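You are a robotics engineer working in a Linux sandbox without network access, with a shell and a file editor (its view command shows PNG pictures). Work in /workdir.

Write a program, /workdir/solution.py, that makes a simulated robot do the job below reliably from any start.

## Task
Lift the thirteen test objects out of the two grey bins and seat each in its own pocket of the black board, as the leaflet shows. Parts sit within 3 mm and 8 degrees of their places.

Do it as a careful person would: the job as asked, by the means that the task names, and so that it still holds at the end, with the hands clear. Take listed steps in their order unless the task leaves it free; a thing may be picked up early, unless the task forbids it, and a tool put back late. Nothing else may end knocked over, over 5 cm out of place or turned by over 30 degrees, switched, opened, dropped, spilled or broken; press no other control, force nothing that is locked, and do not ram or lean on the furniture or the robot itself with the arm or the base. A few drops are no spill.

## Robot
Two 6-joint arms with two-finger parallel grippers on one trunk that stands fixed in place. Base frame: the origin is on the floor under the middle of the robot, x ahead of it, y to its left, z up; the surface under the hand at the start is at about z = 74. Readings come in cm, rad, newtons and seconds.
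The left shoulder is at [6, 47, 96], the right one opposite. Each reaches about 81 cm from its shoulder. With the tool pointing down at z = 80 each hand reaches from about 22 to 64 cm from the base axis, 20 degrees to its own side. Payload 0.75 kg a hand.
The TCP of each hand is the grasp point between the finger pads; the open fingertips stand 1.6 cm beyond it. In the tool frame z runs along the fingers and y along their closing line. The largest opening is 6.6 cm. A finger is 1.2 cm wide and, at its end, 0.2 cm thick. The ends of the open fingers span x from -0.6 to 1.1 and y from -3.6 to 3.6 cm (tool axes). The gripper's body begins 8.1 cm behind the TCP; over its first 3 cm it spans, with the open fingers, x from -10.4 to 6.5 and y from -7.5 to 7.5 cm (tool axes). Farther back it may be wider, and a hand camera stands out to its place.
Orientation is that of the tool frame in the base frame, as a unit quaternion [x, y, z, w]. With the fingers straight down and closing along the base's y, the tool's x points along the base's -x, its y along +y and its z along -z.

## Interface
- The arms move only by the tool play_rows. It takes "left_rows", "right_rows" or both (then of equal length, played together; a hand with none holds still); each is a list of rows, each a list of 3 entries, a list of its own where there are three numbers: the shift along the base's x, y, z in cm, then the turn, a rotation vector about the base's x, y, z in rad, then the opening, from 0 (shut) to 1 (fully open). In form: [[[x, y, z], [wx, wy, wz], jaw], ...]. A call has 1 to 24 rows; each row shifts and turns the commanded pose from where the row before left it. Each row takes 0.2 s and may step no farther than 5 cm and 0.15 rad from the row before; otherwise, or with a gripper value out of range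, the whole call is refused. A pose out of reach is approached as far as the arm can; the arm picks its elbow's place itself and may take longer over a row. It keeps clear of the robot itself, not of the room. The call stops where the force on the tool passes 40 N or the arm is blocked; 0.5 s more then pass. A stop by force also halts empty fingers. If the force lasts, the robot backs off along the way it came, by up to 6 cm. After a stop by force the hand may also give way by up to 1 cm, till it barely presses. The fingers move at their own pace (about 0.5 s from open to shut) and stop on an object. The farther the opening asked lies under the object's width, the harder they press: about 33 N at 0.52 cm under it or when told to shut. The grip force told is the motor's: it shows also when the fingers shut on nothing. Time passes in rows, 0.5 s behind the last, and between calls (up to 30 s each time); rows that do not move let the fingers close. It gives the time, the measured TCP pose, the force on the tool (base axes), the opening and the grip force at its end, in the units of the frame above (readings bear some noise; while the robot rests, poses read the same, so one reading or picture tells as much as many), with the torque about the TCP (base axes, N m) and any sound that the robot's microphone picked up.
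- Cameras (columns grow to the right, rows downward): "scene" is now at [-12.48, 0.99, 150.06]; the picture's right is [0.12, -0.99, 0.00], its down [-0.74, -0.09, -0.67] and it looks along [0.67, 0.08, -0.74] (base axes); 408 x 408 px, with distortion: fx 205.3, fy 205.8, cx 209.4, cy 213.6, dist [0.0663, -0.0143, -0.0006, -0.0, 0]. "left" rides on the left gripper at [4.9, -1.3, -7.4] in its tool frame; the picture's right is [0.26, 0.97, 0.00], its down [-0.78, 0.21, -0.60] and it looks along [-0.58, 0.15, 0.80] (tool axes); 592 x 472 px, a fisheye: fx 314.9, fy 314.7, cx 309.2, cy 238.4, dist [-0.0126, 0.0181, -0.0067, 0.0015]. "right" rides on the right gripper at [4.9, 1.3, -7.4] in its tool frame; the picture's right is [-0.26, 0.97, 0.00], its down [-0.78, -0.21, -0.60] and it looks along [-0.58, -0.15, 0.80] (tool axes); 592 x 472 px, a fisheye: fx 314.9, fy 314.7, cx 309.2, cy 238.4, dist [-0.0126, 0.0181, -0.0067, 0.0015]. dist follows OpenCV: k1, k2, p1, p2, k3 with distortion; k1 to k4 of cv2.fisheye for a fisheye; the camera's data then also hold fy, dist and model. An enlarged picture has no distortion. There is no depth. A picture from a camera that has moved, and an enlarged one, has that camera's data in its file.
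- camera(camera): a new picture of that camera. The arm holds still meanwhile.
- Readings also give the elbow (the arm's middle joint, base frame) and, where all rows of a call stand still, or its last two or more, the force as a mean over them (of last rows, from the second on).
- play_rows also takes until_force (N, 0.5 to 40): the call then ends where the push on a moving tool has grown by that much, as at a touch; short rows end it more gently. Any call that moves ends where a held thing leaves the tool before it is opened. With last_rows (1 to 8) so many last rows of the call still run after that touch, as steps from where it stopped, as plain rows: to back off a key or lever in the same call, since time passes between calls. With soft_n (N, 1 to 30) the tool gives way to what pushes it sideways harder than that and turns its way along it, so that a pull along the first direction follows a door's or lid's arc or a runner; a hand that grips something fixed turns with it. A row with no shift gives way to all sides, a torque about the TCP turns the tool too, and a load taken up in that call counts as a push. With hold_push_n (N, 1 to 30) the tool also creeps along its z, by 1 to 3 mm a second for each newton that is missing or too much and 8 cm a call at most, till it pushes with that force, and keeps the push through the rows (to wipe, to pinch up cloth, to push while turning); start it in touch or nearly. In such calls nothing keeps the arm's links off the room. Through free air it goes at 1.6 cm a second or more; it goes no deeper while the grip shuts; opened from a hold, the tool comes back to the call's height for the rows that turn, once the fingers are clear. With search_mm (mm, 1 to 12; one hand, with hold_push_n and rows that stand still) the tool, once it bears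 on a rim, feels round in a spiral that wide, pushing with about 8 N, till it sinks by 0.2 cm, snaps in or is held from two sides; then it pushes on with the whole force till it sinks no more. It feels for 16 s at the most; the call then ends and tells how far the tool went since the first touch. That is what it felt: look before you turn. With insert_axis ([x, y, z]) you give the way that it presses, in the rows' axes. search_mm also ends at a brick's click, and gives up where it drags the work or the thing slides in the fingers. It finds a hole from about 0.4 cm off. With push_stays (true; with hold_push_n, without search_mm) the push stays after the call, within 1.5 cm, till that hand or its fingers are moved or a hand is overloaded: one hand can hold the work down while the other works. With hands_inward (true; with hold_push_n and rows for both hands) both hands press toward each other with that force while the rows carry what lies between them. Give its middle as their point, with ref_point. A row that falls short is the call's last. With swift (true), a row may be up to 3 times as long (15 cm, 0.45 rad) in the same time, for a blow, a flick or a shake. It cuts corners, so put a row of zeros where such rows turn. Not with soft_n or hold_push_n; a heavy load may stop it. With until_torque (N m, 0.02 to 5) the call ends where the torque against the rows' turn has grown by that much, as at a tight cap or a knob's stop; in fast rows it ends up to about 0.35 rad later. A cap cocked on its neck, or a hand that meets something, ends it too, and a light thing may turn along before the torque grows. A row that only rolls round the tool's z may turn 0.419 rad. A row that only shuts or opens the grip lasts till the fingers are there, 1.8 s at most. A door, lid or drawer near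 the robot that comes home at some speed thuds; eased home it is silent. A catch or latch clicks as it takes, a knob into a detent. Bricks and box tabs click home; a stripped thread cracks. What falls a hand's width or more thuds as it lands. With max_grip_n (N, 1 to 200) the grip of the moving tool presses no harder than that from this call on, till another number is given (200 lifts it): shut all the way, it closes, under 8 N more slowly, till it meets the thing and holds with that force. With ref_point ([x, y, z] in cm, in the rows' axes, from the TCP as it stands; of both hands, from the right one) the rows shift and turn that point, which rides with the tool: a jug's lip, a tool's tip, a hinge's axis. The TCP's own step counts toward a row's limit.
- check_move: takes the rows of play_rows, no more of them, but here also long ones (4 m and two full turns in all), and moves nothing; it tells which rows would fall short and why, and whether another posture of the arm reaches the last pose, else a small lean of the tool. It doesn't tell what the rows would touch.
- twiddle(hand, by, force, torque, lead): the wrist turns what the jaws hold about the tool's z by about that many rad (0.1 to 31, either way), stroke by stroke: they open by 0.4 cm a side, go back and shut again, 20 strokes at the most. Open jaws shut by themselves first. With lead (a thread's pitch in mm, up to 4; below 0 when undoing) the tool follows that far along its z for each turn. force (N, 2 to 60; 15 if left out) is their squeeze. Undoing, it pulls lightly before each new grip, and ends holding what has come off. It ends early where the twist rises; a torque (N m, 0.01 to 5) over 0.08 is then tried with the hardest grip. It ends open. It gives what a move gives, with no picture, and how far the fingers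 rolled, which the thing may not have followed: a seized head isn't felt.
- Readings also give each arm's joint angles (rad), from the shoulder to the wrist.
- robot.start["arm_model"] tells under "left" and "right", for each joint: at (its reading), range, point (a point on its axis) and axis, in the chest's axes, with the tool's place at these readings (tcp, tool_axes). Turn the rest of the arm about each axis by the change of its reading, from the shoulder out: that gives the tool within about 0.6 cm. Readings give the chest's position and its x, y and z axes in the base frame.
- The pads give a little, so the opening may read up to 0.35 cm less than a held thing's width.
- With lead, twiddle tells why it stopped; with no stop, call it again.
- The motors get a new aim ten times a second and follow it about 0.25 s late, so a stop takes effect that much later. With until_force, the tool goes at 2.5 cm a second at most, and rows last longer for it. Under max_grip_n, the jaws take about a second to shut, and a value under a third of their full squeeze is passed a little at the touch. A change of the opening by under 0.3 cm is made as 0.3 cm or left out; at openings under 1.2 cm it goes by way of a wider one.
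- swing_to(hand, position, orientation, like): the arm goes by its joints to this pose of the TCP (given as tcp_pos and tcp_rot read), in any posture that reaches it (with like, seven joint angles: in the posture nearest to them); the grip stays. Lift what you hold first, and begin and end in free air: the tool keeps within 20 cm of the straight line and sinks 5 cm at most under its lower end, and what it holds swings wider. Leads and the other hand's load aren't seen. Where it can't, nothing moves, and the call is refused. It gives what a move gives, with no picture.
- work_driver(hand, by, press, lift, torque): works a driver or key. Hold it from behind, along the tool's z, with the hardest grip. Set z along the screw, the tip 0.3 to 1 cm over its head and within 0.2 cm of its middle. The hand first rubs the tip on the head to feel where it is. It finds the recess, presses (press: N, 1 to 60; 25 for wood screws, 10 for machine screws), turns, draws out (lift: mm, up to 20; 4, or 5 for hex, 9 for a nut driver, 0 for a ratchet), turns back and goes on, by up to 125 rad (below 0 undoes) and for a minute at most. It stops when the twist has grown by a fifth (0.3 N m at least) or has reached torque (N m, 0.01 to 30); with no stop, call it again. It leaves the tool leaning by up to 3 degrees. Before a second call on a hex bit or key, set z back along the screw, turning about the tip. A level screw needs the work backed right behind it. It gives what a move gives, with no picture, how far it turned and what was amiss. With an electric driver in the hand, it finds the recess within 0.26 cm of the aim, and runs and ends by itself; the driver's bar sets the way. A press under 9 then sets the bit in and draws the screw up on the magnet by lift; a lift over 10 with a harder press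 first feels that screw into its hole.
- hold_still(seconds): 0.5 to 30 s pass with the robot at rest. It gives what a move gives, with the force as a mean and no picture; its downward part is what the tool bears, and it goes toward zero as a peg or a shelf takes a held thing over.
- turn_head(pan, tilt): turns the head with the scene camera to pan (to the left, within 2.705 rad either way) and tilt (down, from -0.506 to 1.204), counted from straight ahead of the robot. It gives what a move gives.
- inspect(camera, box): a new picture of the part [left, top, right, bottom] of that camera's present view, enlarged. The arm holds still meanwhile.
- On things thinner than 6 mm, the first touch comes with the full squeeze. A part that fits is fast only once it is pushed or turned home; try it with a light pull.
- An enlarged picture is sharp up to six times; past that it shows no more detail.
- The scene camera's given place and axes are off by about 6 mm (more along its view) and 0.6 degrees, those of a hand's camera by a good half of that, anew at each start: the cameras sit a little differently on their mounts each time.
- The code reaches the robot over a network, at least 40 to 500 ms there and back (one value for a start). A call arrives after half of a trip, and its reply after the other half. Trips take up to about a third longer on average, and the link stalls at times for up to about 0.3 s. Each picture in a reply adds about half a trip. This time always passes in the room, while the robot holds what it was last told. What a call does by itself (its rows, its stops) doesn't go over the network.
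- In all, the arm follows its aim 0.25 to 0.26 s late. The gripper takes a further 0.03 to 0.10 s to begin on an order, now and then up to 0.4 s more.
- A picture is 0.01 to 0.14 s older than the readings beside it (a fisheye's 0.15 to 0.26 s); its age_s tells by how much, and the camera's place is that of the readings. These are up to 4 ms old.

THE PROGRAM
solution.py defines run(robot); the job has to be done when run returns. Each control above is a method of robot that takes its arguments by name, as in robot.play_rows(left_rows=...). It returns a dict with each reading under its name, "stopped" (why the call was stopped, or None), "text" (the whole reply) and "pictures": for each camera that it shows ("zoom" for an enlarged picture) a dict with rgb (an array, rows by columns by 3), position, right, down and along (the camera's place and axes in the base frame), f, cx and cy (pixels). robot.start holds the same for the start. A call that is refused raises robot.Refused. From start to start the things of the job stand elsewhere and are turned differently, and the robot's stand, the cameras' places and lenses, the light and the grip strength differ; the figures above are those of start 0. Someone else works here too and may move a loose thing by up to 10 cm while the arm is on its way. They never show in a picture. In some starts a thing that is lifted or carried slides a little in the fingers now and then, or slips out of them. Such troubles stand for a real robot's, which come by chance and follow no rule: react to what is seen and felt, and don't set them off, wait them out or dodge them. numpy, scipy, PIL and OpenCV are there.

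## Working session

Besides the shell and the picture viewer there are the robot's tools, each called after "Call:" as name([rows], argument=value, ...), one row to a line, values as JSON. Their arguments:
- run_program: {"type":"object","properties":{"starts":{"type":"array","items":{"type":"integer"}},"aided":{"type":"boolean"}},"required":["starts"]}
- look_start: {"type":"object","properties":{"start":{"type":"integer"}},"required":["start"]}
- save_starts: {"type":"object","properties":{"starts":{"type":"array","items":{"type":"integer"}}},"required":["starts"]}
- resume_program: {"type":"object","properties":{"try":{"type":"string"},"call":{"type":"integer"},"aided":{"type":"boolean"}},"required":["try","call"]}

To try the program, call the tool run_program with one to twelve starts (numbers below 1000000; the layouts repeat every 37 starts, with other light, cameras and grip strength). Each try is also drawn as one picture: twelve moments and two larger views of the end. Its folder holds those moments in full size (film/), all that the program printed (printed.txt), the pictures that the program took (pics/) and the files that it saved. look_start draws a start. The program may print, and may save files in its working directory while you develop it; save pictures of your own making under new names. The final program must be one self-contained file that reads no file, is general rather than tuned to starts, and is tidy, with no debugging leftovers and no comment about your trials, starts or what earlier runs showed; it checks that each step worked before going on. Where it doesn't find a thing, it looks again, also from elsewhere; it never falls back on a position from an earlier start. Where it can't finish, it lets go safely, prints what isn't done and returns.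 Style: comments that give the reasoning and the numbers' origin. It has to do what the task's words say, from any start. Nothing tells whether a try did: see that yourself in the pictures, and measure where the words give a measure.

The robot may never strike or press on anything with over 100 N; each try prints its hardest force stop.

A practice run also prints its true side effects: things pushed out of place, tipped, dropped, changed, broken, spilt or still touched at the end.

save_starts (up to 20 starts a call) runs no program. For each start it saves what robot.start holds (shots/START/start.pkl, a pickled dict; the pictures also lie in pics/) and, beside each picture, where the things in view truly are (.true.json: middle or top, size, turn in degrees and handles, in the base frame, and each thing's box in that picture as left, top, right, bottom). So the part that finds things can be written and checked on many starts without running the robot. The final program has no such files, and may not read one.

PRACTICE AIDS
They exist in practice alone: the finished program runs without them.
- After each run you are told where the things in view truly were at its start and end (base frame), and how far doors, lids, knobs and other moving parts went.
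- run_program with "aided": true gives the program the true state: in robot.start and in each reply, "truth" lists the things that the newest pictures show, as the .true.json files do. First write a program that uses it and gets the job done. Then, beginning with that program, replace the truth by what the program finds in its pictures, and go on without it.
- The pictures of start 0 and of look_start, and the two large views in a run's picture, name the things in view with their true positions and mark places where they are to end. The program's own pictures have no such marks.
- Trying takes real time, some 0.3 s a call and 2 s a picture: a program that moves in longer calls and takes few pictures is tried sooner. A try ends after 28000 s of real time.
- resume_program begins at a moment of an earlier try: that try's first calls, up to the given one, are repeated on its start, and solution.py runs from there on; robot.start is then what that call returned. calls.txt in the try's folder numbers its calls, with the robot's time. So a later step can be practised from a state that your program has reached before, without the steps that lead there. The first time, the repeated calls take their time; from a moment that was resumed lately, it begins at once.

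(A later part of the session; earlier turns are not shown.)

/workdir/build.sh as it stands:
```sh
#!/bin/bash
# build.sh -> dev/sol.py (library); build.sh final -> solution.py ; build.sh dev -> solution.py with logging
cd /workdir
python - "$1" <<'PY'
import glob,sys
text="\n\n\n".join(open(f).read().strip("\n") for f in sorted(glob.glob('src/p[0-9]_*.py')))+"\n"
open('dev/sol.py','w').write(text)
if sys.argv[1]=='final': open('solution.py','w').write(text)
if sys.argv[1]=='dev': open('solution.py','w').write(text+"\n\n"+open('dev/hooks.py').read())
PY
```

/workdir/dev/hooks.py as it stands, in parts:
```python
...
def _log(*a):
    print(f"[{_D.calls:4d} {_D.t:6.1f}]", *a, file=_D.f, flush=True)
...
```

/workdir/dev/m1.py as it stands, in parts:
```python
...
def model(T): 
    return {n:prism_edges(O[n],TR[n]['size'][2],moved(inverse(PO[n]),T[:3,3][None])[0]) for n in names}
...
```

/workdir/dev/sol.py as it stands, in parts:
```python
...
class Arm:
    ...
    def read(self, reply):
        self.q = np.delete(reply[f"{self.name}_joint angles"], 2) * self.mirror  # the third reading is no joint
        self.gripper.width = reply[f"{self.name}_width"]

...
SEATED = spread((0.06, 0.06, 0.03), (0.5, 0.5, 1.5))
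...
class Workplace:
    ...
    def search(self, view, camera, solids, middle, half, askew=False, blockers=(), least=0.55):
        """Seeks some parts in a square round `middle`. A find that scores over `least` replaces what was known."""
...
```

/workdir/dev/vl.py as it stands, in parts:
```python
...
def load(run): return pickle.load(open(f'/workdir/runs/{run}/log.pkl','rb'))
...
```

```bash
cd /workdir && for d in 017_start40 023_start24; do grep -B5 -A8 "TROUBLE.*held thing" runs/$d/log.txt | cut -c1-170 | sed -E 's/ err \[[^]]*\] dq \[[^]]*\]//; s/jump \[[^]]*\]//'; echo; done; grep -l "held thing" runs/0[01]*/log.txt
```

```text
[ 475 1096.0]   move l by [-0.03 -0.02 -1.76] F [1.6, 0.1, 4.7] w 3.56
[ 476 1096.0]   look 176 l   | boa96 bin72 ste100 | 0.2s
[ 477 1099.2]   move l by [-0.1   0.08 -1.04] F [0.9, -0.8, 4.3] w 3.56
[ 478 1100.3]   jaw l 0.00 -> 1.91 grip 30.1
[ 479 1103.3]   !! play_rows stopped in row 10 (left hand): the held thing left the tool; the commanded pose is now the measured one {}
[ 479 1103.3] TROUBLE the left arm was stopped: stopped in row 10 (left hand): the held thing left the tool; the commanded pose is now the measured one
[ 479 1103.3]   move l by [0.02 0.05 3.69] F [2.1, -0.9, 1.5] w 0.0
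[ 482 1111.2]   move l by [-2.73  0.84  7.91] F [10.9, -3.9, -2.9] w 6.59
[ 483 1111.2]   look 177 l   | boa99 bin58 cro83 cub94 | 0.2s
[ 483 1111.2] search 178 5.4s for steel cylinder () False [('steel cy', [52.3, 27.3, 76.8], -0.0)] 13
[ 483 1111.2] PICK steel cylinder cost 1000.0 w 2.0 left at [54.31 27.31 76.77] lean -75 q [-0.31  1.23  0.89 -0.31  2.25 -0.31] spare -15.0
[ 483 1111.2] PICK steel cylinder cost 1000.0 w 2.0 left at [54.31 27.31 76.77] lean -75 q [-0.31  1.23  0.89 -0.31  2.25 -0.31] spare -15.0
[ 483 1111.2] PICK steel cylinder cost 696.3 w 2.0 left at [50.86 26.88 78.  ] lean -5 q [-0.58  0.81  1.33  0.42  1.12  2.43] spare 8.8
[ 485 1144.9]   move l by [  9.63 -12.64  -4.5 ] F [-0.7, 0.3, 1.6] w 3.49

[  52  128.5]   jaw r 0.00 -> 4.45 grip 21.9
[  53  131.4]   move r by [-0.02 -0.    1.52] F [9.5, 16.6, -9.1] w 4.45
[  54  131.4]   look 16 r  cargo sup 0.98 d [-0.05 -0.03  0.02 -0.35 -0.41 -0.07] | boa84 bin45 bal98 hex54 t-s66 ste74 | 0.2s
[  54  131.4]  dest [62.31 -5.08 76.43] tilt 0 cost 1.6 right at [61.98 -5.15 78.09] lean 35 q [ 0.72  1.14  0.73 -0.36  0.7   0.5 ] spare 1.2
[  55  135.7]   !! play_rows stopped in row 13 (right hand): the held thing left the tool; the commanded pose is now the measured one {}
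[  55  135.7] TROUBLE the right arm was stopped: stopped in row 13 (right hand): the held thing left the tool; the commanded pose is now the measured one
[  55  135.7]   move r by [ 26.28 -18.65   2.73] F [-15.0, -15.0, 0.9] w 0.0
[  59  149.9]   move r by [-31.53 -55.87  20.1 ] F [8.1, -1.2, 2.7] w 0.0
[  61  158.8]   move l by [ 25.89 -48.27 -13.89] F [-12.1, 12.5, 0.2] w 6.6
[  62  158.8]   look 17 l   | boa88 bin68 cub92 | 0.2s
[  62  158.8] search 18 0.4s for oval block () False [] 12
[  62  158.8] search 19 3.9s for oval block () True [] 12
[  64  172.7]   move l by [-25.89  48.19  13.94] F [7.8, 1.9, 3.5] w 6.6
[  65  172.7] search 20 0.3s for oval block (False,)  [('oval blo', [42.1, -3.5, 75.5], 1.0)] 13

runs/015_start10/log.txt
runs/017_start40/log.txt
```

```bash
cd /workdir && cat > dev/tweak_drop.py <<'EOF'
_rng = np.random.default_rng(int(time.time()))
_dropped = set()
if not hasattr(Arm, "_init0"): Arm._init0 = Arm.__init__
class _Dropper:
    def __init__(s, r, arm): s.r, s.arm = r, arm
    def __getattr__(s, name): return getattr(s.r, name)
    def play_rows(s, **kw):
        (key, rows), = kw.items(); arm = s.arm
        if arm.cargo and len(rows) > 5 and arm.cargo.model not in _dropped and _rng.random() < (0.6 if len(rows) > 20 else 0.2):
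            _dropped.add(arm.cargo.model); k = int(_rng.integers(2, len(rows) - 2))
            opened = round(min(1, (arm.gripper.width + 1.2) / 6.6), 2)
            s.r.play_rows(**{key: rows[:k] + [[r[0], r[1], opened] for r in rows[k:k + 3]]})
            rep = s.r.play_rows(**{key: [[[0, 0, 0], [0, 0, 0], 0]]})
            _log("DROP", arm.cargo.model.name, f"row {k}/{len(rows)} at", rep[arm.name + "_tcp_pos"])
            return dict(rep, stopped="emulated slip")
        return s.r.play_rows(**kw)
def _init(self, robot, name):
    Arm._init0(self, robot, name); self.robot = _Dropper(robot, self)
Arm.__init__ = _init
EOF
cp dev/tweak_drop.py dev/tweak.py; ./build.sh dev
```

```text
(no output)
```

Call:
run_program(starts=[1012,1013,1014], aided=true)

```text
start 1012: the program ran to its end; ended at 1577 s after 695 calls; force stops 0; side effects: none; picture: runs/028_start1012/film.png
truly, at the start (base frame, cm): cross block middle [60.0, -43.2, 76.0], turned -171.0 degrees; small skittle middle [57.7, 30.1, 77.6], turned -81.0 degrees; triangle block middle [48.7, -43.3, 76.0], turned -4.0 degrees; oval block middle [64.1, 37.1, 75.9], turned -61.0 degrees; test cube middle [58.6, -34.7, 76.0], turned -94.0 degrees; wooden spool middle [53.0, -30.6, 76.6], turned 103.0 degrees; t-shaped block middle [61.8, 20.9, 76.0], turned -148.0 degrees; wooden ball middle [51.7, 21.3, 76.5], turned -86.0 degrees; test bar middle [46.3, -28.5, 75.9], turned -157.0 degrees; steel cylinder middle [58.9, 38.6, 76.8], turned 45.0 degrees; half-round block middle [63.4, 28.8, 76.0], turned -58.0 degrees; hexagon block middle [46.0, 34.1, 76.1], turned -70.0 degrees; rubber slab middle [62.2, -27.5, 75.8], turned 3.0 degrees
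truly, at the end (base frame, cm): cross block middle [61.9, 5.6, 76.2], turned -180.0 degrees; small skittle middle [62.0, -1.5, 77.8], turned -98.0 degrees; triangle block middle [62.6, -8.5, 76.2], turned -90.0 degrees; oval block middle [62.0, -15.4, 76.1], turned -89.0 degrees; test cube middle [55.0, 9.0, 76.2], turned -150.0 degrees; wooden spool middle [54.9, 2.1, 76.8], turned 85.0 degrees; t-shaped block middle [54.1, -5.0, 76.2], turned -90.0 degrees; wooden ball middle [55.0, -12.1, 76.7], turned -105.0 degrees; test bar middle [54.9, -18.9, 76.1], turned 90.0 degrees; steel cylinder middle [47.9, 5.5, 77.0], turned 42.0 degrees; half-round block middle [48.1, -1.4, 76.2], turned -90.0 degrees; hexagon block middle [48.0, -8.6, 76.3], turned -90.0 degrees; rubber slab middle [48.0, -15.6, 76.0], turned -90.0 degrees
All thirteen parts are seated.

start 1013: the program ran to its end; ended at 1368 s after 642 calls; force stops 0; side effects: none; picture: runs/028_start1013/film.png
truly, at the start (base frame, cm): cross block middle [44.9, -29.3, 76.0], turned -143.0 degrees; small skittle middle [59.8, 31.9, 77.6], turned -170.0 degrees; triangle block middle [56.0, -29.8, 76.0], turned -103.0 degrees; oval block middle [49.0, 31.8, 75.9], turned 71.0 degrees; test cube middle [63.4, -22.3, 76.0], turned 162.0 degrees; wooden spool middle [51.0, -36.4, 76.6], turned -66.0 degrees; t-shaped block middle [59.2, 37.1, 76.0], turned 0.0 degrees; wooden ball middle [51.7, 38.8, 76.5], turned -94.0 degrees; test bar middle [48.2, -21.7, 75.9], turned 58.0 degrees; steel cylinder middle [43.6, 48.1, 76.8], turned -62.0 degrees; half-round block middle [62.6, 43.6, 76.0], turned 15.0 degrees; hexagon block middle [54.0, 46.8, 76.1], turned 73.0 degrees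; rubber slab middle [56.8, -23.7, 75.8], turned -19.0 degrees
truly, at the end (base frame, cm): cross block middle [62.0, 15.5, 76.2], turned -90.0 degrees; small skittle middle [62.1, 8.5, 77.8], turned -128.0 degrees; triangle block middle [61.6, 0.9, 76.2], turned 151.0 degrees; oval block middle [62.0, -5.5, 76.1], turned 89.0 degrees; test cube middle [54.9, 19.1, 76.2], turned -90.0 degrees; wooden spool middle [55.0, 12.0, 76.8], turned 125.0 degrees; t-shaped block middle [54.2, 5.1, 76.2], turned -90.0 degrees; wooden ball middle [54.9, -1.9, 76.7], turned -86.0 degrees; test bar middle [55.0, -9.0, 76.1], turned 89.0 degrees; steel cylinder middle [48.0, 15.5, 77.0], turned -51.0 degrees; half-round block middle [48.1, 8.6, 76.2], turned -90.0 degrees; hexagon block middle [48.0, 1.4, 76.3], turned -30.0 degrees; rubber slab middle [47.9, -5.5, 76.0], turned 90.0 degrees
All thirteen parts are seated.

start 1014: the program ran to its end; ended at 1295 s after 618 calls; force stops 0; side effects: none; picture: runs/028_start1014/film.png
truly, at the start (base frame, cm): cross block middle [59.6, -25.2, 76.0], turned -84.0 degrees; small skittle middle [53.4, 44.8, 77.6], turned -3.0 degrees; triangle block middle [48.6, -28.9, 76.0], turned 21.0 degrees; oval block middle [54.1, 35.9, 75.9], turned -133.0 degrees; test cube middle [61.7, -19.2, 76.0], turned -108.0 degrees; wooden spool middle [49.5, -36.5, 76.6], turned -88.0 degrees; t-shaped block middle [63.7, 37.1, 76.0], turned 163.0 degrees; wooden ball middle [45.0, 30.7, 76.5], turned -68.0 degrees; test bar middle [53.5, -19.7, 75.9], turned -9.0 degrees; steel cylinder middle [43.9, 36.2, 76.8], turned 161.0 degrees; half-round block middle [61.2, 46.7, 76.0], turned 141.0 degrees; hexagon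 block middle [45.6, 43.6, 76.1], turned 157.0 degrees; rubber slab middle [61.3, -35.6, 75.8], turned -141.0 degrees
truly, at the end (base frame, cm): cross block middle [62.1, 15.4, 76.2], turned 90.0 degrees; small skittle middle [61.9, 8.5, 77.8], turned 17.0 degrees; triangle block middle [61.7, 2.0, 76.2], turned 30.0 degrees; oval block middle [62.0, -5.4, 76.1], turned 89.0 degrees; test cube middle [55.0, 19.0, 76.2], turned 91.0 degrees; wooden spool middle [55.0, 12.1, 76.8], turned -4.0 degrees; t-shaped block middle [54.2, 5.0, 76.2], turned -90.0 degrees; wooden ball middle [55.0, -2.1, 76.7], turned -102.0 degrees; test bar middle [54.9, -9.0, 76.1], turned 90.0 degrees; steel cylinder middle [48.0, 15.5, 77.0], turned 98.0 degrees; half-round block middle [48.2, 8.5, 76.2], turned -90.0 degrees; hexagon block middle [48.0, 1.5, 76.3], turned 90.0 degrees; rubber slab middle [47.9, -5.5, 76.0], turned -90.0 degrees
All thirteen parts are seated.
```

```bash
cd /workdir; cat > dev/dr.py <<'EOF'
import sys,re,glob
for run in sorted(glob.glob(f'/workdir/runs/{sys.argv[1]}*')):
    print('==',run[-9:],end='')
    for l in open(run+'/log.txt'):
        t=l[14:].strip()
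        if t.startswith('DROP'): print('\n',l[1:5],t[5:13],re.search(r'row (\S+)',t)[1],'z',t.split(',')[-1].strip(' ]')[:4],end=': ')
        elif t.startswith('search') and not re.search(r'for \d',t):
            m=re.search(r"\[\('(.*?)', (\[.*?\]), (.*?)\)\]",t)
            print((m[1][:4]+m[2].replace(' ','')+m[3]+('A' if 'True' in t else '')+' ') if m else '.',end='')
        elif t.startswith('TROUBLE') and 'emulated' not in t: print('<'+t[8:].replace('the ','')[:45]+'>',end=' ')
        elif t.startswith(('SET ASIDE','NOT SEATED','review DOUBT','REFUSED','Traceback')): print('<'+t[:22]+'>',end=' ')
        elif ' 0.00 -> ' in t: print('g',end=' ')
        elif t.startswith('SEATED'): print('S',end=' ')
    print()
EOF
python dev/dr.py 028
```

```text
== start1012g 
   34 oval blo 5/8 z 80.2: oval[62.4,37.3,75.9]1.0 g g S g 
   95 triangle 7/24 z 84.1: tria[53.4,-38.8,76.0]1.0 g S g 
  136 small sk 6/11 z 78.8: g S g 
  182 cross bl 5/11 z 78.9: g S g 
  238 test bar 5/21 z 84.1: test[45.7,-31.5,76.8]0.0 g g S g 
  304 wooden b 19/22 z 80.5: .wood[53.7,2.2,76.9]1.0A g S g 
  350 t-shaped 16/24 z 79.5: t-sh[40.2,1.9,75.6]1.0 g S g 
  396 wooden s 20/24 z 83.2: .wood[53.9,3.7,77.2]0.4A g S g 
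  441 test cub 7/24 z 83.5: ..test[55.1,-32.5,76.0]1.0 g g S g S .<hexagon block isn't where it was> hexa[53.2,37.6,76.1]1.0 g 
  548 hexagon  3/7 z 79.1: g S g 
  603 half-rou 5/24 z 83.5: half[60.8,23.6,76.0]1.0 g S g 
  644 steel cy 21/24 z 81.6: <NOT SEATED steel cylin> <steel cylinder isn't in its pocket> stee[46.8,6.4,76.8]-0.0 g S 
== start1013g 
   35 oval blo 7/24 z 83.9: .oval[45.3,32.5,75.6]0.01A g g S g g 
  123 triangle 13/24 z 80.5: tria[58.3,1.1,77.4]1.0 g S g 
  166 small sk 2/11 z 79.0: S g 
  199 cross bl 7/14 z 81.8: cros[44.3,-28.9,76.0]1.0 g g S g S g 
  297 wooden b 2/9 z 80.0: .wood[54.1,-1.4,76.8]1.0A S g S wood[56.6,-36.1,76.6]1.0 <grip planned for wooden spool no longer suits> g 
  351 wooden s 18/24 z 81.0: wood[36.6,-10.1,75.7]0.0 g g S g 
  428 test cub 3/24 z 84.7: test[61.4,-19.7,76.0]1.0 g g S rubb[56.1,-23.3,75.8]1.0 g 
  499 rubber s 5/8 z 79.5: S g 
  539 hexagon  3/9 z 77.9: S g 
  564 half-rou 8/12 z 79.4: half[61.7,43.9,76.0]1.0 g S g 
  606 steel cy 11/24 z 84.5: stee[42.7,27.4,76.8]1.0 stee[50.9,32.0,75.4]0.0 <grip planned for steel cylinder no longer sui> g S 
== start1014g 
   34 oval blo 20/24 z 78.6: oval[41.2,16.8,75.5]1.0 g g S g 
   96 triangle 4/24 z 82.3: tria[48.7,-25.6,76.0]1.0 test[51.2,-20.6,75.9]1.0 g g S g 
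  162 small sk 2/8 z 78.4: S g 
  191 cross bl 5/24 z 84.2: cros[58.1,-20.6,76.0]1.0 g g S g 
  251 test bar 6/11 z 79.0: S g 
  285 wooden b 14/24 z 81.1: .wood[54.9,5.6,77.5]1.0A g S g 
  327 t-shaped 7/11 z 78.6: g S wood[49.9,-36.0,76.6]1.0 g 
  375 wooden s 21/24 z 80.1: wood[38.4,0.1,76.2]1.0 g S g 
  429 test cub 5/24 z 81.7: test[64.3,-10.9,77.4]1.0 g g S rubb[61.7,-35.0,75.8]1.0 g 
  492 rubber s 3/24 z 80.1: rubb[61.6,-34.6,75.8]1.0 .g S g 
  532 hexagon  5/24 z 80.7: hexa[48.9,39.9,76.1]1.0 g S g 
  577 half-rou 2/8 z 79.2: S g S 
```

```bash
cd /workdir && python - <<'EOF'
t=open('dev/tweak_drop.py').read()
t=t.replace('_dropped = set()','_dropped = []').replace('arm.cargo.model not in _dropped and _rng.random() < (0.6 if len(rows) > 20 else 0.2)','_dropped.count(arm.cargo.model) < 2 and _rng.random() < (0.7 if len(rows) > 20 else 0.05)').replace('_dropped.add(','_dropped.append(').replace('_rng.integers(2, len(rows) - 2)','_rng.integers(2 + 4 * (len(rows) > 20), len(rows) - 2 - 4 * (len(rows) > 20))')
open('dev/tweak.py','w').write(t)
EOF
grep -n "_dropped" dev/tweak.py | cut -c1-200
```

```text
2:_dropped = []
9:        if arm.cargo and len(rows) > 5 and _dropped.count(arm.cargo.model) < 2 and _rng.random() < (0.7 if len(rows) > 20 else 0.05):
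10:            _dropped.append(arm.cargo.model); k = int(_rng.integers(2 + 4 * (len(rows) > 20), len(rows) - 2 - 4 * (len(rows) > 20)))
```

Call:
run_program(starts=[1015,1016,1017,306], aided=true)

```text
start 1015: the program ran to its end; ended at 3583 s after 1527 calls; force stops 290, the hardest at 70 N; side effects: none; picture: runs/029_start1015/film.png
truly, at the start (base frame, cm): cross block middle [62.7, -31.2, 76.0], turned 74.0 degrees; small skittle middle [59.7, 47.4, 77.6], turned -80.0 degrees; triangle block middle [48.8, -27.4, 76.0], turned -177.0 degrees; oval block middle [51.7, 32.2, 75.9], turned -87.0 degrees; test cube middle [54.5, -28.2, 76.0], turned 9.0 degrees; wooden spool middle [47.6, -36.0, 76.6], turned -138.0 degrees; t-shaped block middle [59.0, 34.2, 76.0], turned -82.0 degrees; wooden ball middle [44.9, 48.6, 76.5], turned -6.0 degrees; test bar middle [53.7, -19.5, 75.9], turned 146.0 degrees; steel cylinder middle [52.6, 41.0, 76.8], turned 27.0 degrees; half-round block middle [62.2, 40.1, 76.0], turned 25.0 degrees; hexagon block middle [51.3, 47.5, 76.1], turned -130.0 degrees; rubber slab middle [55.4, -36.6, 75.8], turned -49.0 degrees
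truly, at the end (base frame, cm): 
Not done: the wooden spool isn't in its pocket (left arm: stopped in row 5 (left hand): the force on the tool passed its limit at 53 N (the readings are from after the stop); the commanded pose is now the measured one).
Not done: the test cube isn't in its pocket (left arm: stopped in row 5 (left hand): the force on the tool passed its limit at 56 N (the readings are from after the stop); the commanded pose is now the measured one).
Not done: the hexagon block isn't in its pocket (left arm: stopped in row 5 (left hand): the force on the tool passed its limit at 49 N (the readings are from after the stop); the commanded pose is now the measured one).
Not done: the half-round block isn't in its pocket (left arm: stopped in row 4 (left hand): the force on the tool passed its limit at 58 N (the readings are from after the stop); the commanded pose is now the measured one).
Not done: the steel cylinder isn't in its pocket (left arm: stopped in row 4 (left hand): the force on the tool passed its limit at 54 N (the readings are from after the stop); the commanded pose is now the measured one).

start 1016: the program ran to its end; ended at 2165 s after 823 calls; force stops 0; side effects: none; picture: runs/029_start1016/film.png
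truly, at the start (base frame, cm): cross block middle [62.2, -46.6, 76.0], turned -4.0 degrees; small skittle middle [64.3, 39.0, 77.6], turned 51.0 degrees; triangle block middle [52.7, -36.4, 76.0], turned -67.0 degrees; oval block middle [47.4, 33.1, 75.9], turned 88.0 degrees; test cube middle [61.3, -38.1, 76.0], turned -132.0 degrees; wooden spool middle [62.1, -31.8, 76.6], turned 141.0 degrees; t-shaped block middle [53.6, 21.1, 76.0], turned -94.0 degrees; wooden ball middle [64.9, 22.3, 76.5], turned -97.0 degrees; test bar middle [50.9, -29.8, 75.9], turned 11.0 degrees; steel cylinder middle [53.4, 27.8, 76.8], turned 147.0 degrees; half-round block middle [63.6, 33.7, 76.0], turned 169.0 degrees; hexagon block middle [57.0, 35.1, 76.1], turned -56.0 degrees; rubber slab middle [47.1, -43.4, 75.8], turned 36.0 degrees
truly, at the end (base frame, cm): cross block middle [61.9, 5.6, 76.2], turned 0.0 degrees; small skittle middle [62.0, -1.6, 77.8], turned 74.0 degrees; triangle block middle [61.6, -8.0, 76.2], turned 30.0 degrees; oval block middle [62.0, -15.5, 76.1], turned 91.0 degrees; test cube middle [55.1, 9.0, 76.2], turned 1.0 degrees; wooden spool middle [55.0, 2.0, 76.8], turned 142.0 degrees; t-shaped block middle [54.2, -5.0, 76.2], turned -90.0 degrees; wooden ball middle [55.2, -11.9, 76.7], turned 180.0 degrees; test bar middle [54.9, -19.0, 76.1], turned -90.0 degrees; steel cylinder middle [47.9, 5.5, 77.0], turned 138.0 degrees; half-round block middle [48.1, -1.6, 76.2], turned -90.0 degrees; hexagon block middle [48.0, -8.5, 76.3], turned -30.0 degrees; rubber slab middle [48.0, -15.5, 76.0], turned 90.0 degrees
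All thirteen parts are seated.

start 1017: the program ran to its end; ended at 2975 s after 1247 calls; force stops 327, the hardest at 65 N; side effects: none; picture: runs/029_start1017/film.png
truly, at the start (base frame, cm): cross block middle [65.0, -36.4, 76.0], turned 98.0 degrees; small skittle middle [55.9, 40.8, 77.6], turned 152.0 degrees; triangle block middle [50.9, -32.1, 76.0], turned -168.0 degrees; oval block middle [49.5, 38.2, 75.9], turned -47.0 degrees; test cube middle [63.2, -23.6, 76.0], turned -118.0 degrees; wooden spool middle [56.4, -25.8, 76.6], turned -180.0 degrees; t-shaped block middle [52.4, 31.0, 76.0], turned -142.0 degrees; wooden ball middle [65.8, 47.0, 76.5], turned 38.0 degrees; test bar middle [48.8, -19.6, 75.9], turned -172.0 degrees; steel cylinder middle [64.4, 39.0, 76.8], turned -144.0 degrees; half-round block middle [58.9, 34.4, 76.0], turned 102.0 degrees; hexagon block middle [51.8, 48.1, 76.1], turned 69.0 degrees; rubber slab middle [57.9, -34.5, 75.8], turned -89.0 degrees
truly, at the end (base frame, cm): cross block middle [61.8, 18.1, 78.0], turned 8.0 degrees; small skittle middle [62.6, 10.2, 77.3], turned 163.0 degrees; triangle block middle [61.6, 1.0, 76.2], turned 150.0 degrees; oval block middle [62.0, -5.4, 76.1], turned -90.0 degrees; test cube middle [54.4, 13.8, 77.4], turned -112.0 degrees; wooden spool middle [29.6, -12.4, 75.7], turned -87.0 degrees; t-shaped block middle [54.1, 5.1, 76.2], turned -90.0 degrees; wooden ball middle [55.0, -2.0, 76.7], turned -10.0 degrees; test bar middle [55.0, -9.0, 76.1], turned -90.0 degrees; steel cylinder middle [60.1, 33.4, 75.4], turned -148.0 degrees; half-round block middle [57.3, 33.4, 76.0], turned 125.0 degrees; hexagon block middle [59.9, 42.3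, 76.1], turned 58.0 degrees; rubber slab middle [48.0, -5.6, 76.0], turned -90.0 degrees; pen pot middle [84.5, 57.0, 78.9], turned -90.0 degrees; leaflet middle [81.0, 6.6, 87.3], turned -92.0 degrees
Not done: the wooden spool isn't in its pocket (left arm: stopped in row 4 (left hand): the force on the tool passed its limit at 52 N (the readings are from after the stop); the commanded pose is now the measured one).
Not done: the test cube isn't in its pocket (left arm: stopped in row 4 (left hand): the force on the tool passed its limit at 49 N (the readings are from after the stop); the commanded pose is now the measured one).
Not done: the hexagon block isn't in its pocket (left arm: stopped in row 4 (left hand): the force on the tool passed its limit at 53 N (the readings are from after the stop); the commanded pose is now the measured one).
Not done: the half-round block isn't in its pocket (left arm: stopped in row 4 (left hand): the force on the tool passed its limit at 58 N (the readings are from after the stop); the commanded pose is now the measured one).
Not done: the steel cylinder isn't in its pocket (left arm: stopped in row 4 (left hand): the force on the tool passed its limit at 49 N (the readings are from after the stop); the commanded pose is now the measured one).

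start 306: the program ran to its end; ended at 2732 s after 1052 calls; force stops 1, the hardest at 40 N; side effects: none; picture: runs/029_start306/film.png
truly, at the start (base frame, cm): cross block middle [61.9, -22.0, 76.0], turned -126.0 degrees; small skittle middle [63.7, 49.1, 77.6], turned -70.0 degrees; triangle block middle [53.1, -29.2, 76.0], turned -129.0 degrees; oval block middle [49.7, 31.4, 75.9], turned 138.0 degrees; test cube middle [70.1, -22.4, 76.0], turned 144.0 degrees; wooden spool middle [64.5, -29.9, 76.6], turned 47.0 degrees; t-shaped block middle [56.5, 32.7, 76.0], turned 68.0 degrees; wooden ball middle [56.7, 39.2, 76.5], turned -91.0 degrees; test bar middle [51.4, -20.2, 75.9], turned -121.0 degrees; steel cylinder middle [64.2, 32.9, 76.8], turned -170.0 degrees; half-round block middle [67.7, 43.3, 76.0], turned 119.0 degrees; hexagon block middle [54.1, 45.4, 76.1], turned -103.0 degrees; rubber slab middle [60.1, -36.6, 75.8], turned -8.0 degrees; toothed slider middle [51.8, -91.9, 75.7], turned 80.0 degrees; guide channel middle [39.5, -97.0, 74.8], turned -86.0 degrees
truly, at the end (base frame, cm): cross block middle [67.0, 15.6, 76.2], turned -90.0 degrees; small skittle middle [67.0, 8.5, 77.8], turned 119.0 degrees; triangle block middle [67.6, 1.4, 76.2], turned -90.0 degrees; oval block middle [67.0, -5.6, 76.1], turned -90.0 degrees; test cube middle [60.0, 19.0, 76.2], turned -90.0 degrees; wooden spool middle [60.1, 12.0, 76.8], turned -52.0 degrees; t-shaped block middle [59.3, 5.0, 76.2], turned 90.0 degrees; wooden ball middle [60.2, -2.0, 76.7], turned -29.0 degrees; test bar middle [60.1, -8.9, 76.1], turned 90.0 degrees; steel cylinder middle [52.9, 15.5, 77.0], turned 150.0 degrees; half-round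 block middle [53.1, 8.4, 76.2], turned 91.0 degrees; hexagon block middle [53.0, 1.6, 76.3], turned -90.0 degrees; rubber slab middle [53.0, -5.6, 76.0], turned 90.0 degrees
All thirteen parts are seated.
```

```bash
cd /workdir; for d in 029_start1015 029_start1017; do n=$(grep -n "force on the tool" runs/$d/log.txt | head -1 | cut -d: -f1); echo "== $d line $n"; sed -n "$((n-14)),$((n+16))p" runs/$d/log.txt | grep -v "  !!" | cut -c1-200 | sed -E 's/ dq \[[^]]*\]//; s/jump \[[^]]*\]//; s/stopped in row ([0-9]+) .*limit at ([0-9]+) N.*/row \1 \2N/'; done
```

```text
== 029_start1015 line 1413
[1213 3039.5]   look 389 l   | bin66 hal91 hex82 ste74 | 0.2s
[1214 3043.5]   move l by [ 0.55 -0.14 -4.47] err [-1.12 -0.26  1.47 -0.97  1.    0.27] F [1.5, -0.6, 4.0] w 3.49
[1215 3043.5]   look 390 l   | bin70 hal90 hex84 ste77 | 0.2s
[1216 3047.4]   move l by [ 1.13  0.15 -3.39] err [-0.55 -0.25  1.94 -0.75 -0.54 -0.69] F [4.2, -0.7, 4.6] w 3.49
[1217 3047.4]   look 391 l   | bin68 hal91 hex79 ste84 | 0.2s
[1218 3051.3]   move l by [ 0.53  0.28 -2.93] err [-0.72 -0.13  1.93 -0.72 -0.45  0.22] F [2.3, 0.0, 5.3] w 3.49
[1219 3054.3]   move l by [ 0.72  0.13 -1.93] err [-0.8  -0.03  1.86 -0.75 -0.56  0.4 ] F [-3.2, -0.1, 4.1] w 3.49
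[1220 3055.6]   jaw l 0.00 -> 1.91 grip 21.7
[1221 3058.9]   move l by [0.01 0.02 1.52] err [-0.07 -0.14  1.72 -0.41  0.42  0.19] F [0.6, -0.4, -9.5] w 1.91
[1222 3058.9]   look 392 l  cargo sup 1.00 d [-0.05  0.22 -0.08 -5.1  -0.92  1.6 ] est-true [-0.43 -1.03  3.39] tilt 0 | boa77 bin64 hal98 hex87 | 0.3s
[1222 3058.9]  dest [47.55 14.95 77.33] tilt 0 cost 0.4 left at [47.1  15.01 81.17] lean 9 q [-0.69  0.66  1.45  0.13  0.87 -0.92] spare 11.4
[1224 3064.3] DROP steel cylinder row 12/24 at [48.34, 16.67, 84.8]
[1224 3064.3] TROUBLE left arm: emulated slip
[1224 3064.3]   move l by [ -4.27 -25.17  -0.36] err [ 0.79  1.23  1.41  0.17 -0.1  -7.86] F [-6.8, 5.6, 1.7] w 0.0
[1227 3069.8] TROUBLE left arm: row 7 40N
[1227 3069.8]   move l by [-2.31  1.92  5.13] err [  4.1   -3.56 -11.88  -9.17  -8.3   37.22] F [2.1, -1.1, 4.0] w 6.61
[1228 3071.2] TROUBLE left arm: row 4 40N
[1228 3071.2]   move l by [0.04 0.04 4.52] err [ 0.23 -0.08 -4.46 -0.38  0.04  1.34] F [3.5, -3.0, 3.3] w 6.61
[1229 3072.6] TROUBLE left arm: row 4 40N
[1229 3072.6]   move l by [0.04 0.04 4.47] err [ 0.08 -0.13 -4.5  -0.3   0.14  0.97] F [-1.3, -0.1, 3.1] w 6.61
[1230 3074.2] TROUBLE left arm: row 4 40N
[1230 3074.2]   move l by [0.04 0.04 4.51] err [ 0.17 -0.05 -4.46 -0.26  0.18  1.1 ] F [-4.2, 3.5, 0.1] w 6.55
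[1231 3075.6] TROUBLE left arm: row 4 41N
[1231 3075.6]   move l by [0.04 0.04 4.46] err [ 0.05 -0.03 -4.45 -0.33 -0.09  1.22] F [-7.9, 7.0, 2.8] w 6.59
[1232 3077.0] TROUBLE left arm: row 4 40N
== 029_start1017 line 925
[ 821 2110.1]  dest [54.25 19.02 76.53] tilt 0 cost 0.0 left at [54.56 18.95 79.73] lean 3 q [-0.56  0.95  0.94  0.12  1.23 -0.57] spare 3.9
[ 823 2115.1] DROP test cube row 8/24 at [51.82, 14.69, 84.29]
[ 823 2115.1] TROUBLE left arm: emulated slip
[ 823 2115.1]   move l by [18.55 17.69 -0.13] err [-3.62 -3.97  2.21  4.67  0.24  2.95] F [16.1, -12.4, -3.3] w 0.0
[ 826 2123.6]   move l by [-2.39  1.81  5.73] err [ 1.88  0.96 -6.8   2.49  0.97  3.37] F [15.4, -10.4, -4.5] w 6.59
[ 827 2123.6]   look 261 l   | boa89 hal98 ste75 tri86 sma95 cro82 | 0.4s
[ 827 2123.6] search 262 0.9s for test cube () False [('test cub', [49.8, 16.0, 77.4], 1.0)] 13
[ 827 2123.6] PICK test cube cost 0.0 w 3.2 left at [50.12 15.91 79.08] lean 0 q [-0.63  0.88  1.08  0.06  1.17 -0.29] spare 5.6
[ 828 2130.1]   move l by [-0.31 -1.72  1.01] err [ 2.19  0.44 -3.19 -0.14 -1.78  2.57] F [-7.9, 5.3, 21.9] w 4.67
[ 829 2130.1]   look 263 l   | boa78 hal97 sma100 cro97 cub4 | 0.5s
[ 829 2130.1] search 264 1.7s for test cube ()  [('test cub', [51.7, 14.9, 77.4], 1.0)] 13
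[ 829 2130.1] TROUBLE the grip planned for the test cube no longer suits
[ 829 2130.1] PICK test cube cost 0.0 w 3.2 left at [51.96 14.89 79.08] lean 0 q [-0.63  0.97  0.9   0.07  1.26 -0.54] spare 3.5
[ 830 2136.0]   move l by [0.   0.02 1.49] err [ 2.06 -2.21 -1.57 -3.71 -3.89  2.05] F [-0.3, -0.2, 20.0] w 4.75
[ 831 2137.4] TROUBLE left arm: row 4 40N
[ 831 2137.4]   move l by [0.01 0.03 1.7 ] err [ 0.06 -0.35 -4.73  0.49  0.21 -1.32] F [5.7, -4.3, 1.6] w 4.71
[ 831 2137.4] PICK test cube cost 0.0 w 3.2 left at [51.96 14.89 79.08] lean 0 q [-0.63  0.97  0.9   0.07  1.26 -0.54] spare 3.5
[ 832 2139.2] TROUBLE left arm: row 4 40N
[ 832 2139.2]   move l by [0.04 0.11 7.72] err [ 0.17 -0.29 -7.72 -0.45  0.17  1.58] F [-6.4, 4.2, 1.6] w 4.71
[ 832 2139.2] PICK test cube cost 0.0 w 3.2 left at [51.96 14.89 79.08] lean 0 q [-0.63  0.97  0.9   0.07  1.26 -0.54] spare 3.5
[ 833 2140.9] TROUBLE left arm: row 4 40N
[ 833 2140.9]   move l by [0.03 0.11 7.73] err [ 0.31 -0.24 -7.67 -0.86 -0.49  1.35] F [14.7, -10.3, 3.0] w 4.71
[ 833 2140.9] PICK test cube cost 0.0 w 3.2 left at [51.96 14.89 79.08] lean 0 q [-0.63  0.97  0.9   0.07  1.26 -0.54] spare 3.5
[ 834 2142.7] TROUBLE left arm: row 4 40N
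[ 834 2142.7]   move l by [0.04 0.11 7.7 ] err [ 0.35 -0.57 -7.66 -0.6  -0.73  0.66] F [16.8, -12.5, 3.0] w 4.69
[ 834 2142.7] PICK test cube cost 0.0 w 3.2 left at [51.96 14.89 79.08] lean 0 q [-0.63  0.97  0.9   0.07  1.26 -0.54] spare 3.5
```

```bash
cd /workdir && sed -n '818,832p' runs/029_start1017/calls.txt | cut -c1-330; python - <<'EOF'
import pickle,numpy as np
np.set_printoptions(linewidth=200,suppress=True,precision=1)
for run in ('029_start1017','029_start1015'):
    D=pickle.load(open(f'/workdir/runs/{run}/data.pkl','rb'))
    M=[d for d in D if d['kind']=='move' and d['arm']=='left']
    k=next(i for i,d in enumerate(M) if np.abs(d['off0']).max()>0.05 or np.abs(d['offset']).max()>0.05)
    print(run,k,len(M))
    for d in M[k-2:k+4]: print(' off0',d['off0']*1000,'off',d['offset']*1000,'dq',(d['q']-d['goal'])*1000,'const',d['bias'][:,0])
EOF
```

```text
818 2105.4 s play_rows
819 2106.5 s play_rows
820 2110.1 s play_rows
821 2110.3 s camera
822 2114.0 s play_rows
823 2115.1 s play_rows
824 2117.8 s hold_still
825 2118.8 s swing_to
826 2123.6 s play_rows
827 2123.8 s camera
828 2130.1 s play_rows
829 2130.3 s camera
830 2136.0 s play_rows
831 2137.4 s play_rows
832 2139.2 s play_rows
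029_start1017 25 625
 off0 [ -3.4  -1.8 -16.9  -5.8  -0.1   5. ] off [ -3.4  -4.3  -9.5 -14.7 -11.   12.7] dq [  0.1  -2.8  -1.3   9.4   3.5 -11.1] const [-0.7 -1.1  0.4 -1.6 -3.   0.9]
 off0 [ -3.4  -4.3  -9.5 -14.7 -11.   12.7] off [ -2.7  -3.5 -13.5 -12.8  -5.   15.5] dq [ -0.7  -3.1   2.9   5.9  -2.9 -12.6] const [-0.7 -1.3  0.4 -2.5 -3.3  2. ]
 off0 [ -2.7  -3.5 -13.5 -12.8  -5.   15.5] off [ -2.5 -50.4  10.8 -12.7 -13.3  12.2] dq [ -0.3   8.1  -9.4   9.2  10.6 -10.5] const [-0.7 -1.4  0.4 -3.1 -3.   3. ]
 off0 [ -2.5 -50.4  10.8 -12.7 -13.3  12.2] off [0. 0. 0. 0. 0. 0.] dq [-123.2 -116.4  125.1 -556.9   96.1  776.4] const [-0.7 -0.5  0.6 -4.  -4.   4.2]
 off0 [-0.3 -9.3  0.7  0.2 -5.7 -0.1] off [ -6.4  -8.3  -3.8   2.    5.7 -10.7] dq [ 8.1 -7.2  6.8 -3.8 -7.7 15.7] const [-0.7 -0.5  0.6 -4.  -4.   4.2]
 off0 [ -6.4  -8.3  -3.8   2.    5.7 -10.7] off [ -1.8  -7.2 -12.8  -7.6   1.6   5.4] dq [-2.6  1.6  3.  -3.  -6.4 -1.6] const [-2.2  1.9  0.4 -3.5 -3.3  3.2]
029_start1015 109 751
 off0 [  1.5 -45.5  -6.4   1.2  -2.9  -6.8] off [ 7.9 -8.8 -2.2 -8.   6.   6.8] dq [-4.4 -2.7 -0.4  5.9 -4.2 -6.5] const [ 0.3  3.3 -2.5 -0.2 -0.8 -3. ]
 off0 [ 7.9 -8.8 -2.2 -8.   6.   6.8] off [ -2.7 -11.7  -8.5   3.4  -3.8   2.2] dq [ 1.   4.5 -2.5  3.9  2.1 -1.1] const [ 1.6  4.  -2.4 -0.9 -0.3 -2.2]
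 off0 [ -2.7 -11.7  -8.5   3.4  -3.8   2.2] off [ 36.3  39.1  15.5  32.4 -76.  -23.7] dq [-31.8 -46.9 -17.8 -25.9  74.1  18.3] const [ 1.3  3.5 -2.2 -1.3 -0.6 -2.1]
 off0 [ 36.3  39.1  15.5  32.4 -76.  -23.7] off [  55.3   90.7   -1.    57.1 -121.6  -48.7] dq [-49.6 -97.3  -8.2 -49.3 118.1  42. ] const [ 2.4  4.6 -0.6 -0.3 -1.9 -3.3]
 off0 [  55.3   90.7   -1.    57.1 -121.6  -48.7] off [  63.1  112.6    2.3   60.8 -142.4  -56.7] dq [ -56.3 -118.1  -10.7  -51.7  137.4   48.7] const [ 3.4  5.8  0.2  0.7 -3.1 -4.4]
 off0 [  63.1  112.6    2.3   60.8 -142.4  -56.7] off [  61.2  115.8   -5.8   62.1 -133.9  -57.9] dq [ -53.3 -120.1   -1.7  -51.7  127.4   48.7] const [ 4.5  6.9  1.2  1.7 -4.3 -5.5]
```

```bash
cd /workdir && awk '/move l/{c++} c>=107 && c<=116' runs/029_start1015/log.txt | cut -c1-220 | sed -E 's/jump \[[^]]*\]//' | head -34; ls runs/029_start1017/film
```

```text
[ 409  947.6]   move l by [0.01 0.03 3.6 ] err [ 0.04 -0.02 -0.03  0.27  0.02 -0.29] dq [ 0  4 -7  0  4  8] F [6.9, -7.3, -7.9] w 5.4
[ 410  947.6]   look 141 l   | boa79 ova99 tri85 sma92 bar94 bal99 t-s93 | 0.2s
[ 410  947.6] SEATED t-shaped block sup 0.92 off [-0.01  0.06 -0.03 -0.3  -0.94  0.02] ([54.1, 5.1, 76.2], -90.0, 0)
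[ 410  947.6] PICK wooden spool cost 4.0 w 3.4 right at [ 47.31 -35.99  79.09] lean 0 q [ 0.28  0.56  1.71 -0.04  0.89 -0.44] spare 16.3
[ 412  959.5]   move l by [-30.88  49.89  20.15] err [ 0.07  0.06  0.07  0.47 -0.3   0.08] dq [-4 -3  0  6 -4 -7] F [6.3, 2.1, 3.0] w 5.4
[ 414  966.1]   move r by [ 23.38  18.2  -18.16] err [-0.02 -0.06 -0.05 -0.11  0.24  0.06] dq [-1  2 -2 -1  4 -2] F [-10.0, -3.1, 0.3] w 4.9
[ 415  966.1]   look 142 r   | bin61 spo100 cub89 rub82 | 0.2s
[ 416  969.5]   move r by [ 0.   -0.27 -2.8 ] err [ 0.12  0.03  0.13 -0.05  0.07  0.12] dq [ 0  1 -8  0  8 -2] F [0.8, 0.7, 4.1] w 4.9
[ 417  969.5]   look 143 r   | bin57 spo100 cub91 rub80 | 0.2s
[ 418  972.5]   move r by [-0.1  -0.06 -1.16] err [ 0.06  0.05 -0.02 -0.    0.07 -0.05] dq [ 1  3 -4  0  3  1] F [0.5, 1.1, 4.7] w 4.9
[ 419  972.5]   look 144 r   | bin59 spo100 cub92 rub80 | 0.3s
[ 420  975.4]   move r by [-0.09  0.03 -1.03] err [ 0.07  0.05  0.1  -0.09 -0.06 -0.03] dq [ 1  0 -3 -2  3  3] F [1.1, 0.2, 4.8] w 4.9
[ 421  977.0]   jaw r 0.00 -> 3.28 grip 21.8
[ 422  979.9]   move r by [-0.01 -0.01  1.51] err [-0.07  0.02 -0.12 -0.06  0.16 -0.07] dq [1 2 1 0 0 2] F [4.3, 1.1, -7.4] w 3.28
[ 423  979.9]   look 145 r  cargo sup 1.00 d [-0.02 -0.   -0.01 -0.06  0.15 -0.  ] est-true [-0.6  -0.56 -0.03] tilt 0 | bin57 cub88 rub76 | 0.3s
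[ 423  979.9]  dest [35.55  0.   76.2 ] tilt 0 cost 4.0 right at [35.95  0.15 78.77] lean 0 q [ 1.01  0.99  0.88 -0.03  1.29  0.62] spare 3.2
[ 425  984.7] DROP wooden spool row 9/24 at [46.73, -15.22, 85.44]
[ 425  984.7] TROUBLE right arm: emulated slip
[ 425  984.7]   move r by [-11.38  36.19  -0.34] err [ 10.13 -15.8    5.36  -0.3    1.08   9.58] dq [-335 -275  339   -2  -62 -500] F [-1.1, -1.5, 2.3] w 0.0
[ 428  991.8]   move r by [-2.28 -1.81  4.45] err [ 0.17  0.02  0.04  0.   -0.25 -0.29] dq [-1  2 -5 -3  0  5] F [13.1, 10.8, -3.5] w 6.59
[ 429  991.8]   look 146 r   | boa96 bin73 cub88 rub89 ova87 tri81 sma74 cro72 bar82 bal92 t-s74 | 0.3s
[ 429  991.8] search 147 1.5s for wooden spool () False [('wooden s', [54.9, -24.7, 76.1], 0.0)] 13
[ 429  991.8] PICK wooden spool cost 1000.0 w 3.4 left at [ 56.82 -23.01  76.08] lean -75 q [-0.72  1.23  0.83 -1.21  1.59 -1.07] spare -31.1
[ 429  991.8] PICK wooden spool cost 147.2 w 3.4 right at [ 55.27 -24.33  76.99] lean -35 q [0.38 0.71 1.69 0.87 0.27 1.94] spare 14.6
[ 429  991.8] PICK wooden spool cost 9.4 w 3.4 right at [ 56.18 -23.55  77.13] lean 5 q [ 0.45  0.93  1.07 -0.01  1.08 -0.31] spare 5.1
[ 430 1015.0]   move r by [11.96 -6.12 -5.81] err [-0.05 -0.07 -0.09 -0.03  0.36 -0.11] dq [-2  3 -2  2  5  0] F [-14.1, -6.2, 1.9] w 4.9
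[ 431 1015.0]   look 148 r   | bin29 cub86 rub70 spo95 | 0.3s
[ 432 1018.8]   move r by [ 0.28  0.26 -4.  ] err [-0.16  0.03 -0.01  0.02  0.45  0.12] dq [ 0  0 -1  4  7 -3] F [-2.5, -1.0, 4.8] w 4.9
[ 433 1018.8]   look 149 r   | bin17 cub93 rub52 spo100 | 0.2s
[ 434 1022.0]   move r by [ 0.14  0.03 -1.86] err [-0.07  0.1   0.02  0.01 -0.1   0.23] dq [ 2 -3  4 -1 -3 -1] F [-1.5, -1.3, 3.9] w 4.9
[ 435 1022.0]   look 150 r   | bin17 cub95 rub65 spo100 | 0.3s
[ 436 1025.2]   move r by [ 0.04 -0.07 -1.04] err [ 0.02  0.1   0.16  0.07 -0.28 -0.03] dq [ 2 -4  3 -1 -3  3] F [-8.6, -3.6, 4.2] w 4.9
[ 437 1026.8]   jaw r 0.00 -> 3.26 grip 21.9
[ 438 1030.3]   move r by [-0.01 -0.02  4.63] err [-0.03 -0.07 -0.16  0.09  0.26 -0.08] dq [-2  3  0  4  1 -2] F [0.3, 0.5, -7.3] w 3.26
00_0s.png
01_51s.png
02_165s.png
03_270s.png
04_435s.png
05_679s.png
06_1031s.png
07_1279s.png
08_1579s.png
09_1951s.png
10_2676s.png
11_2975s.png
```

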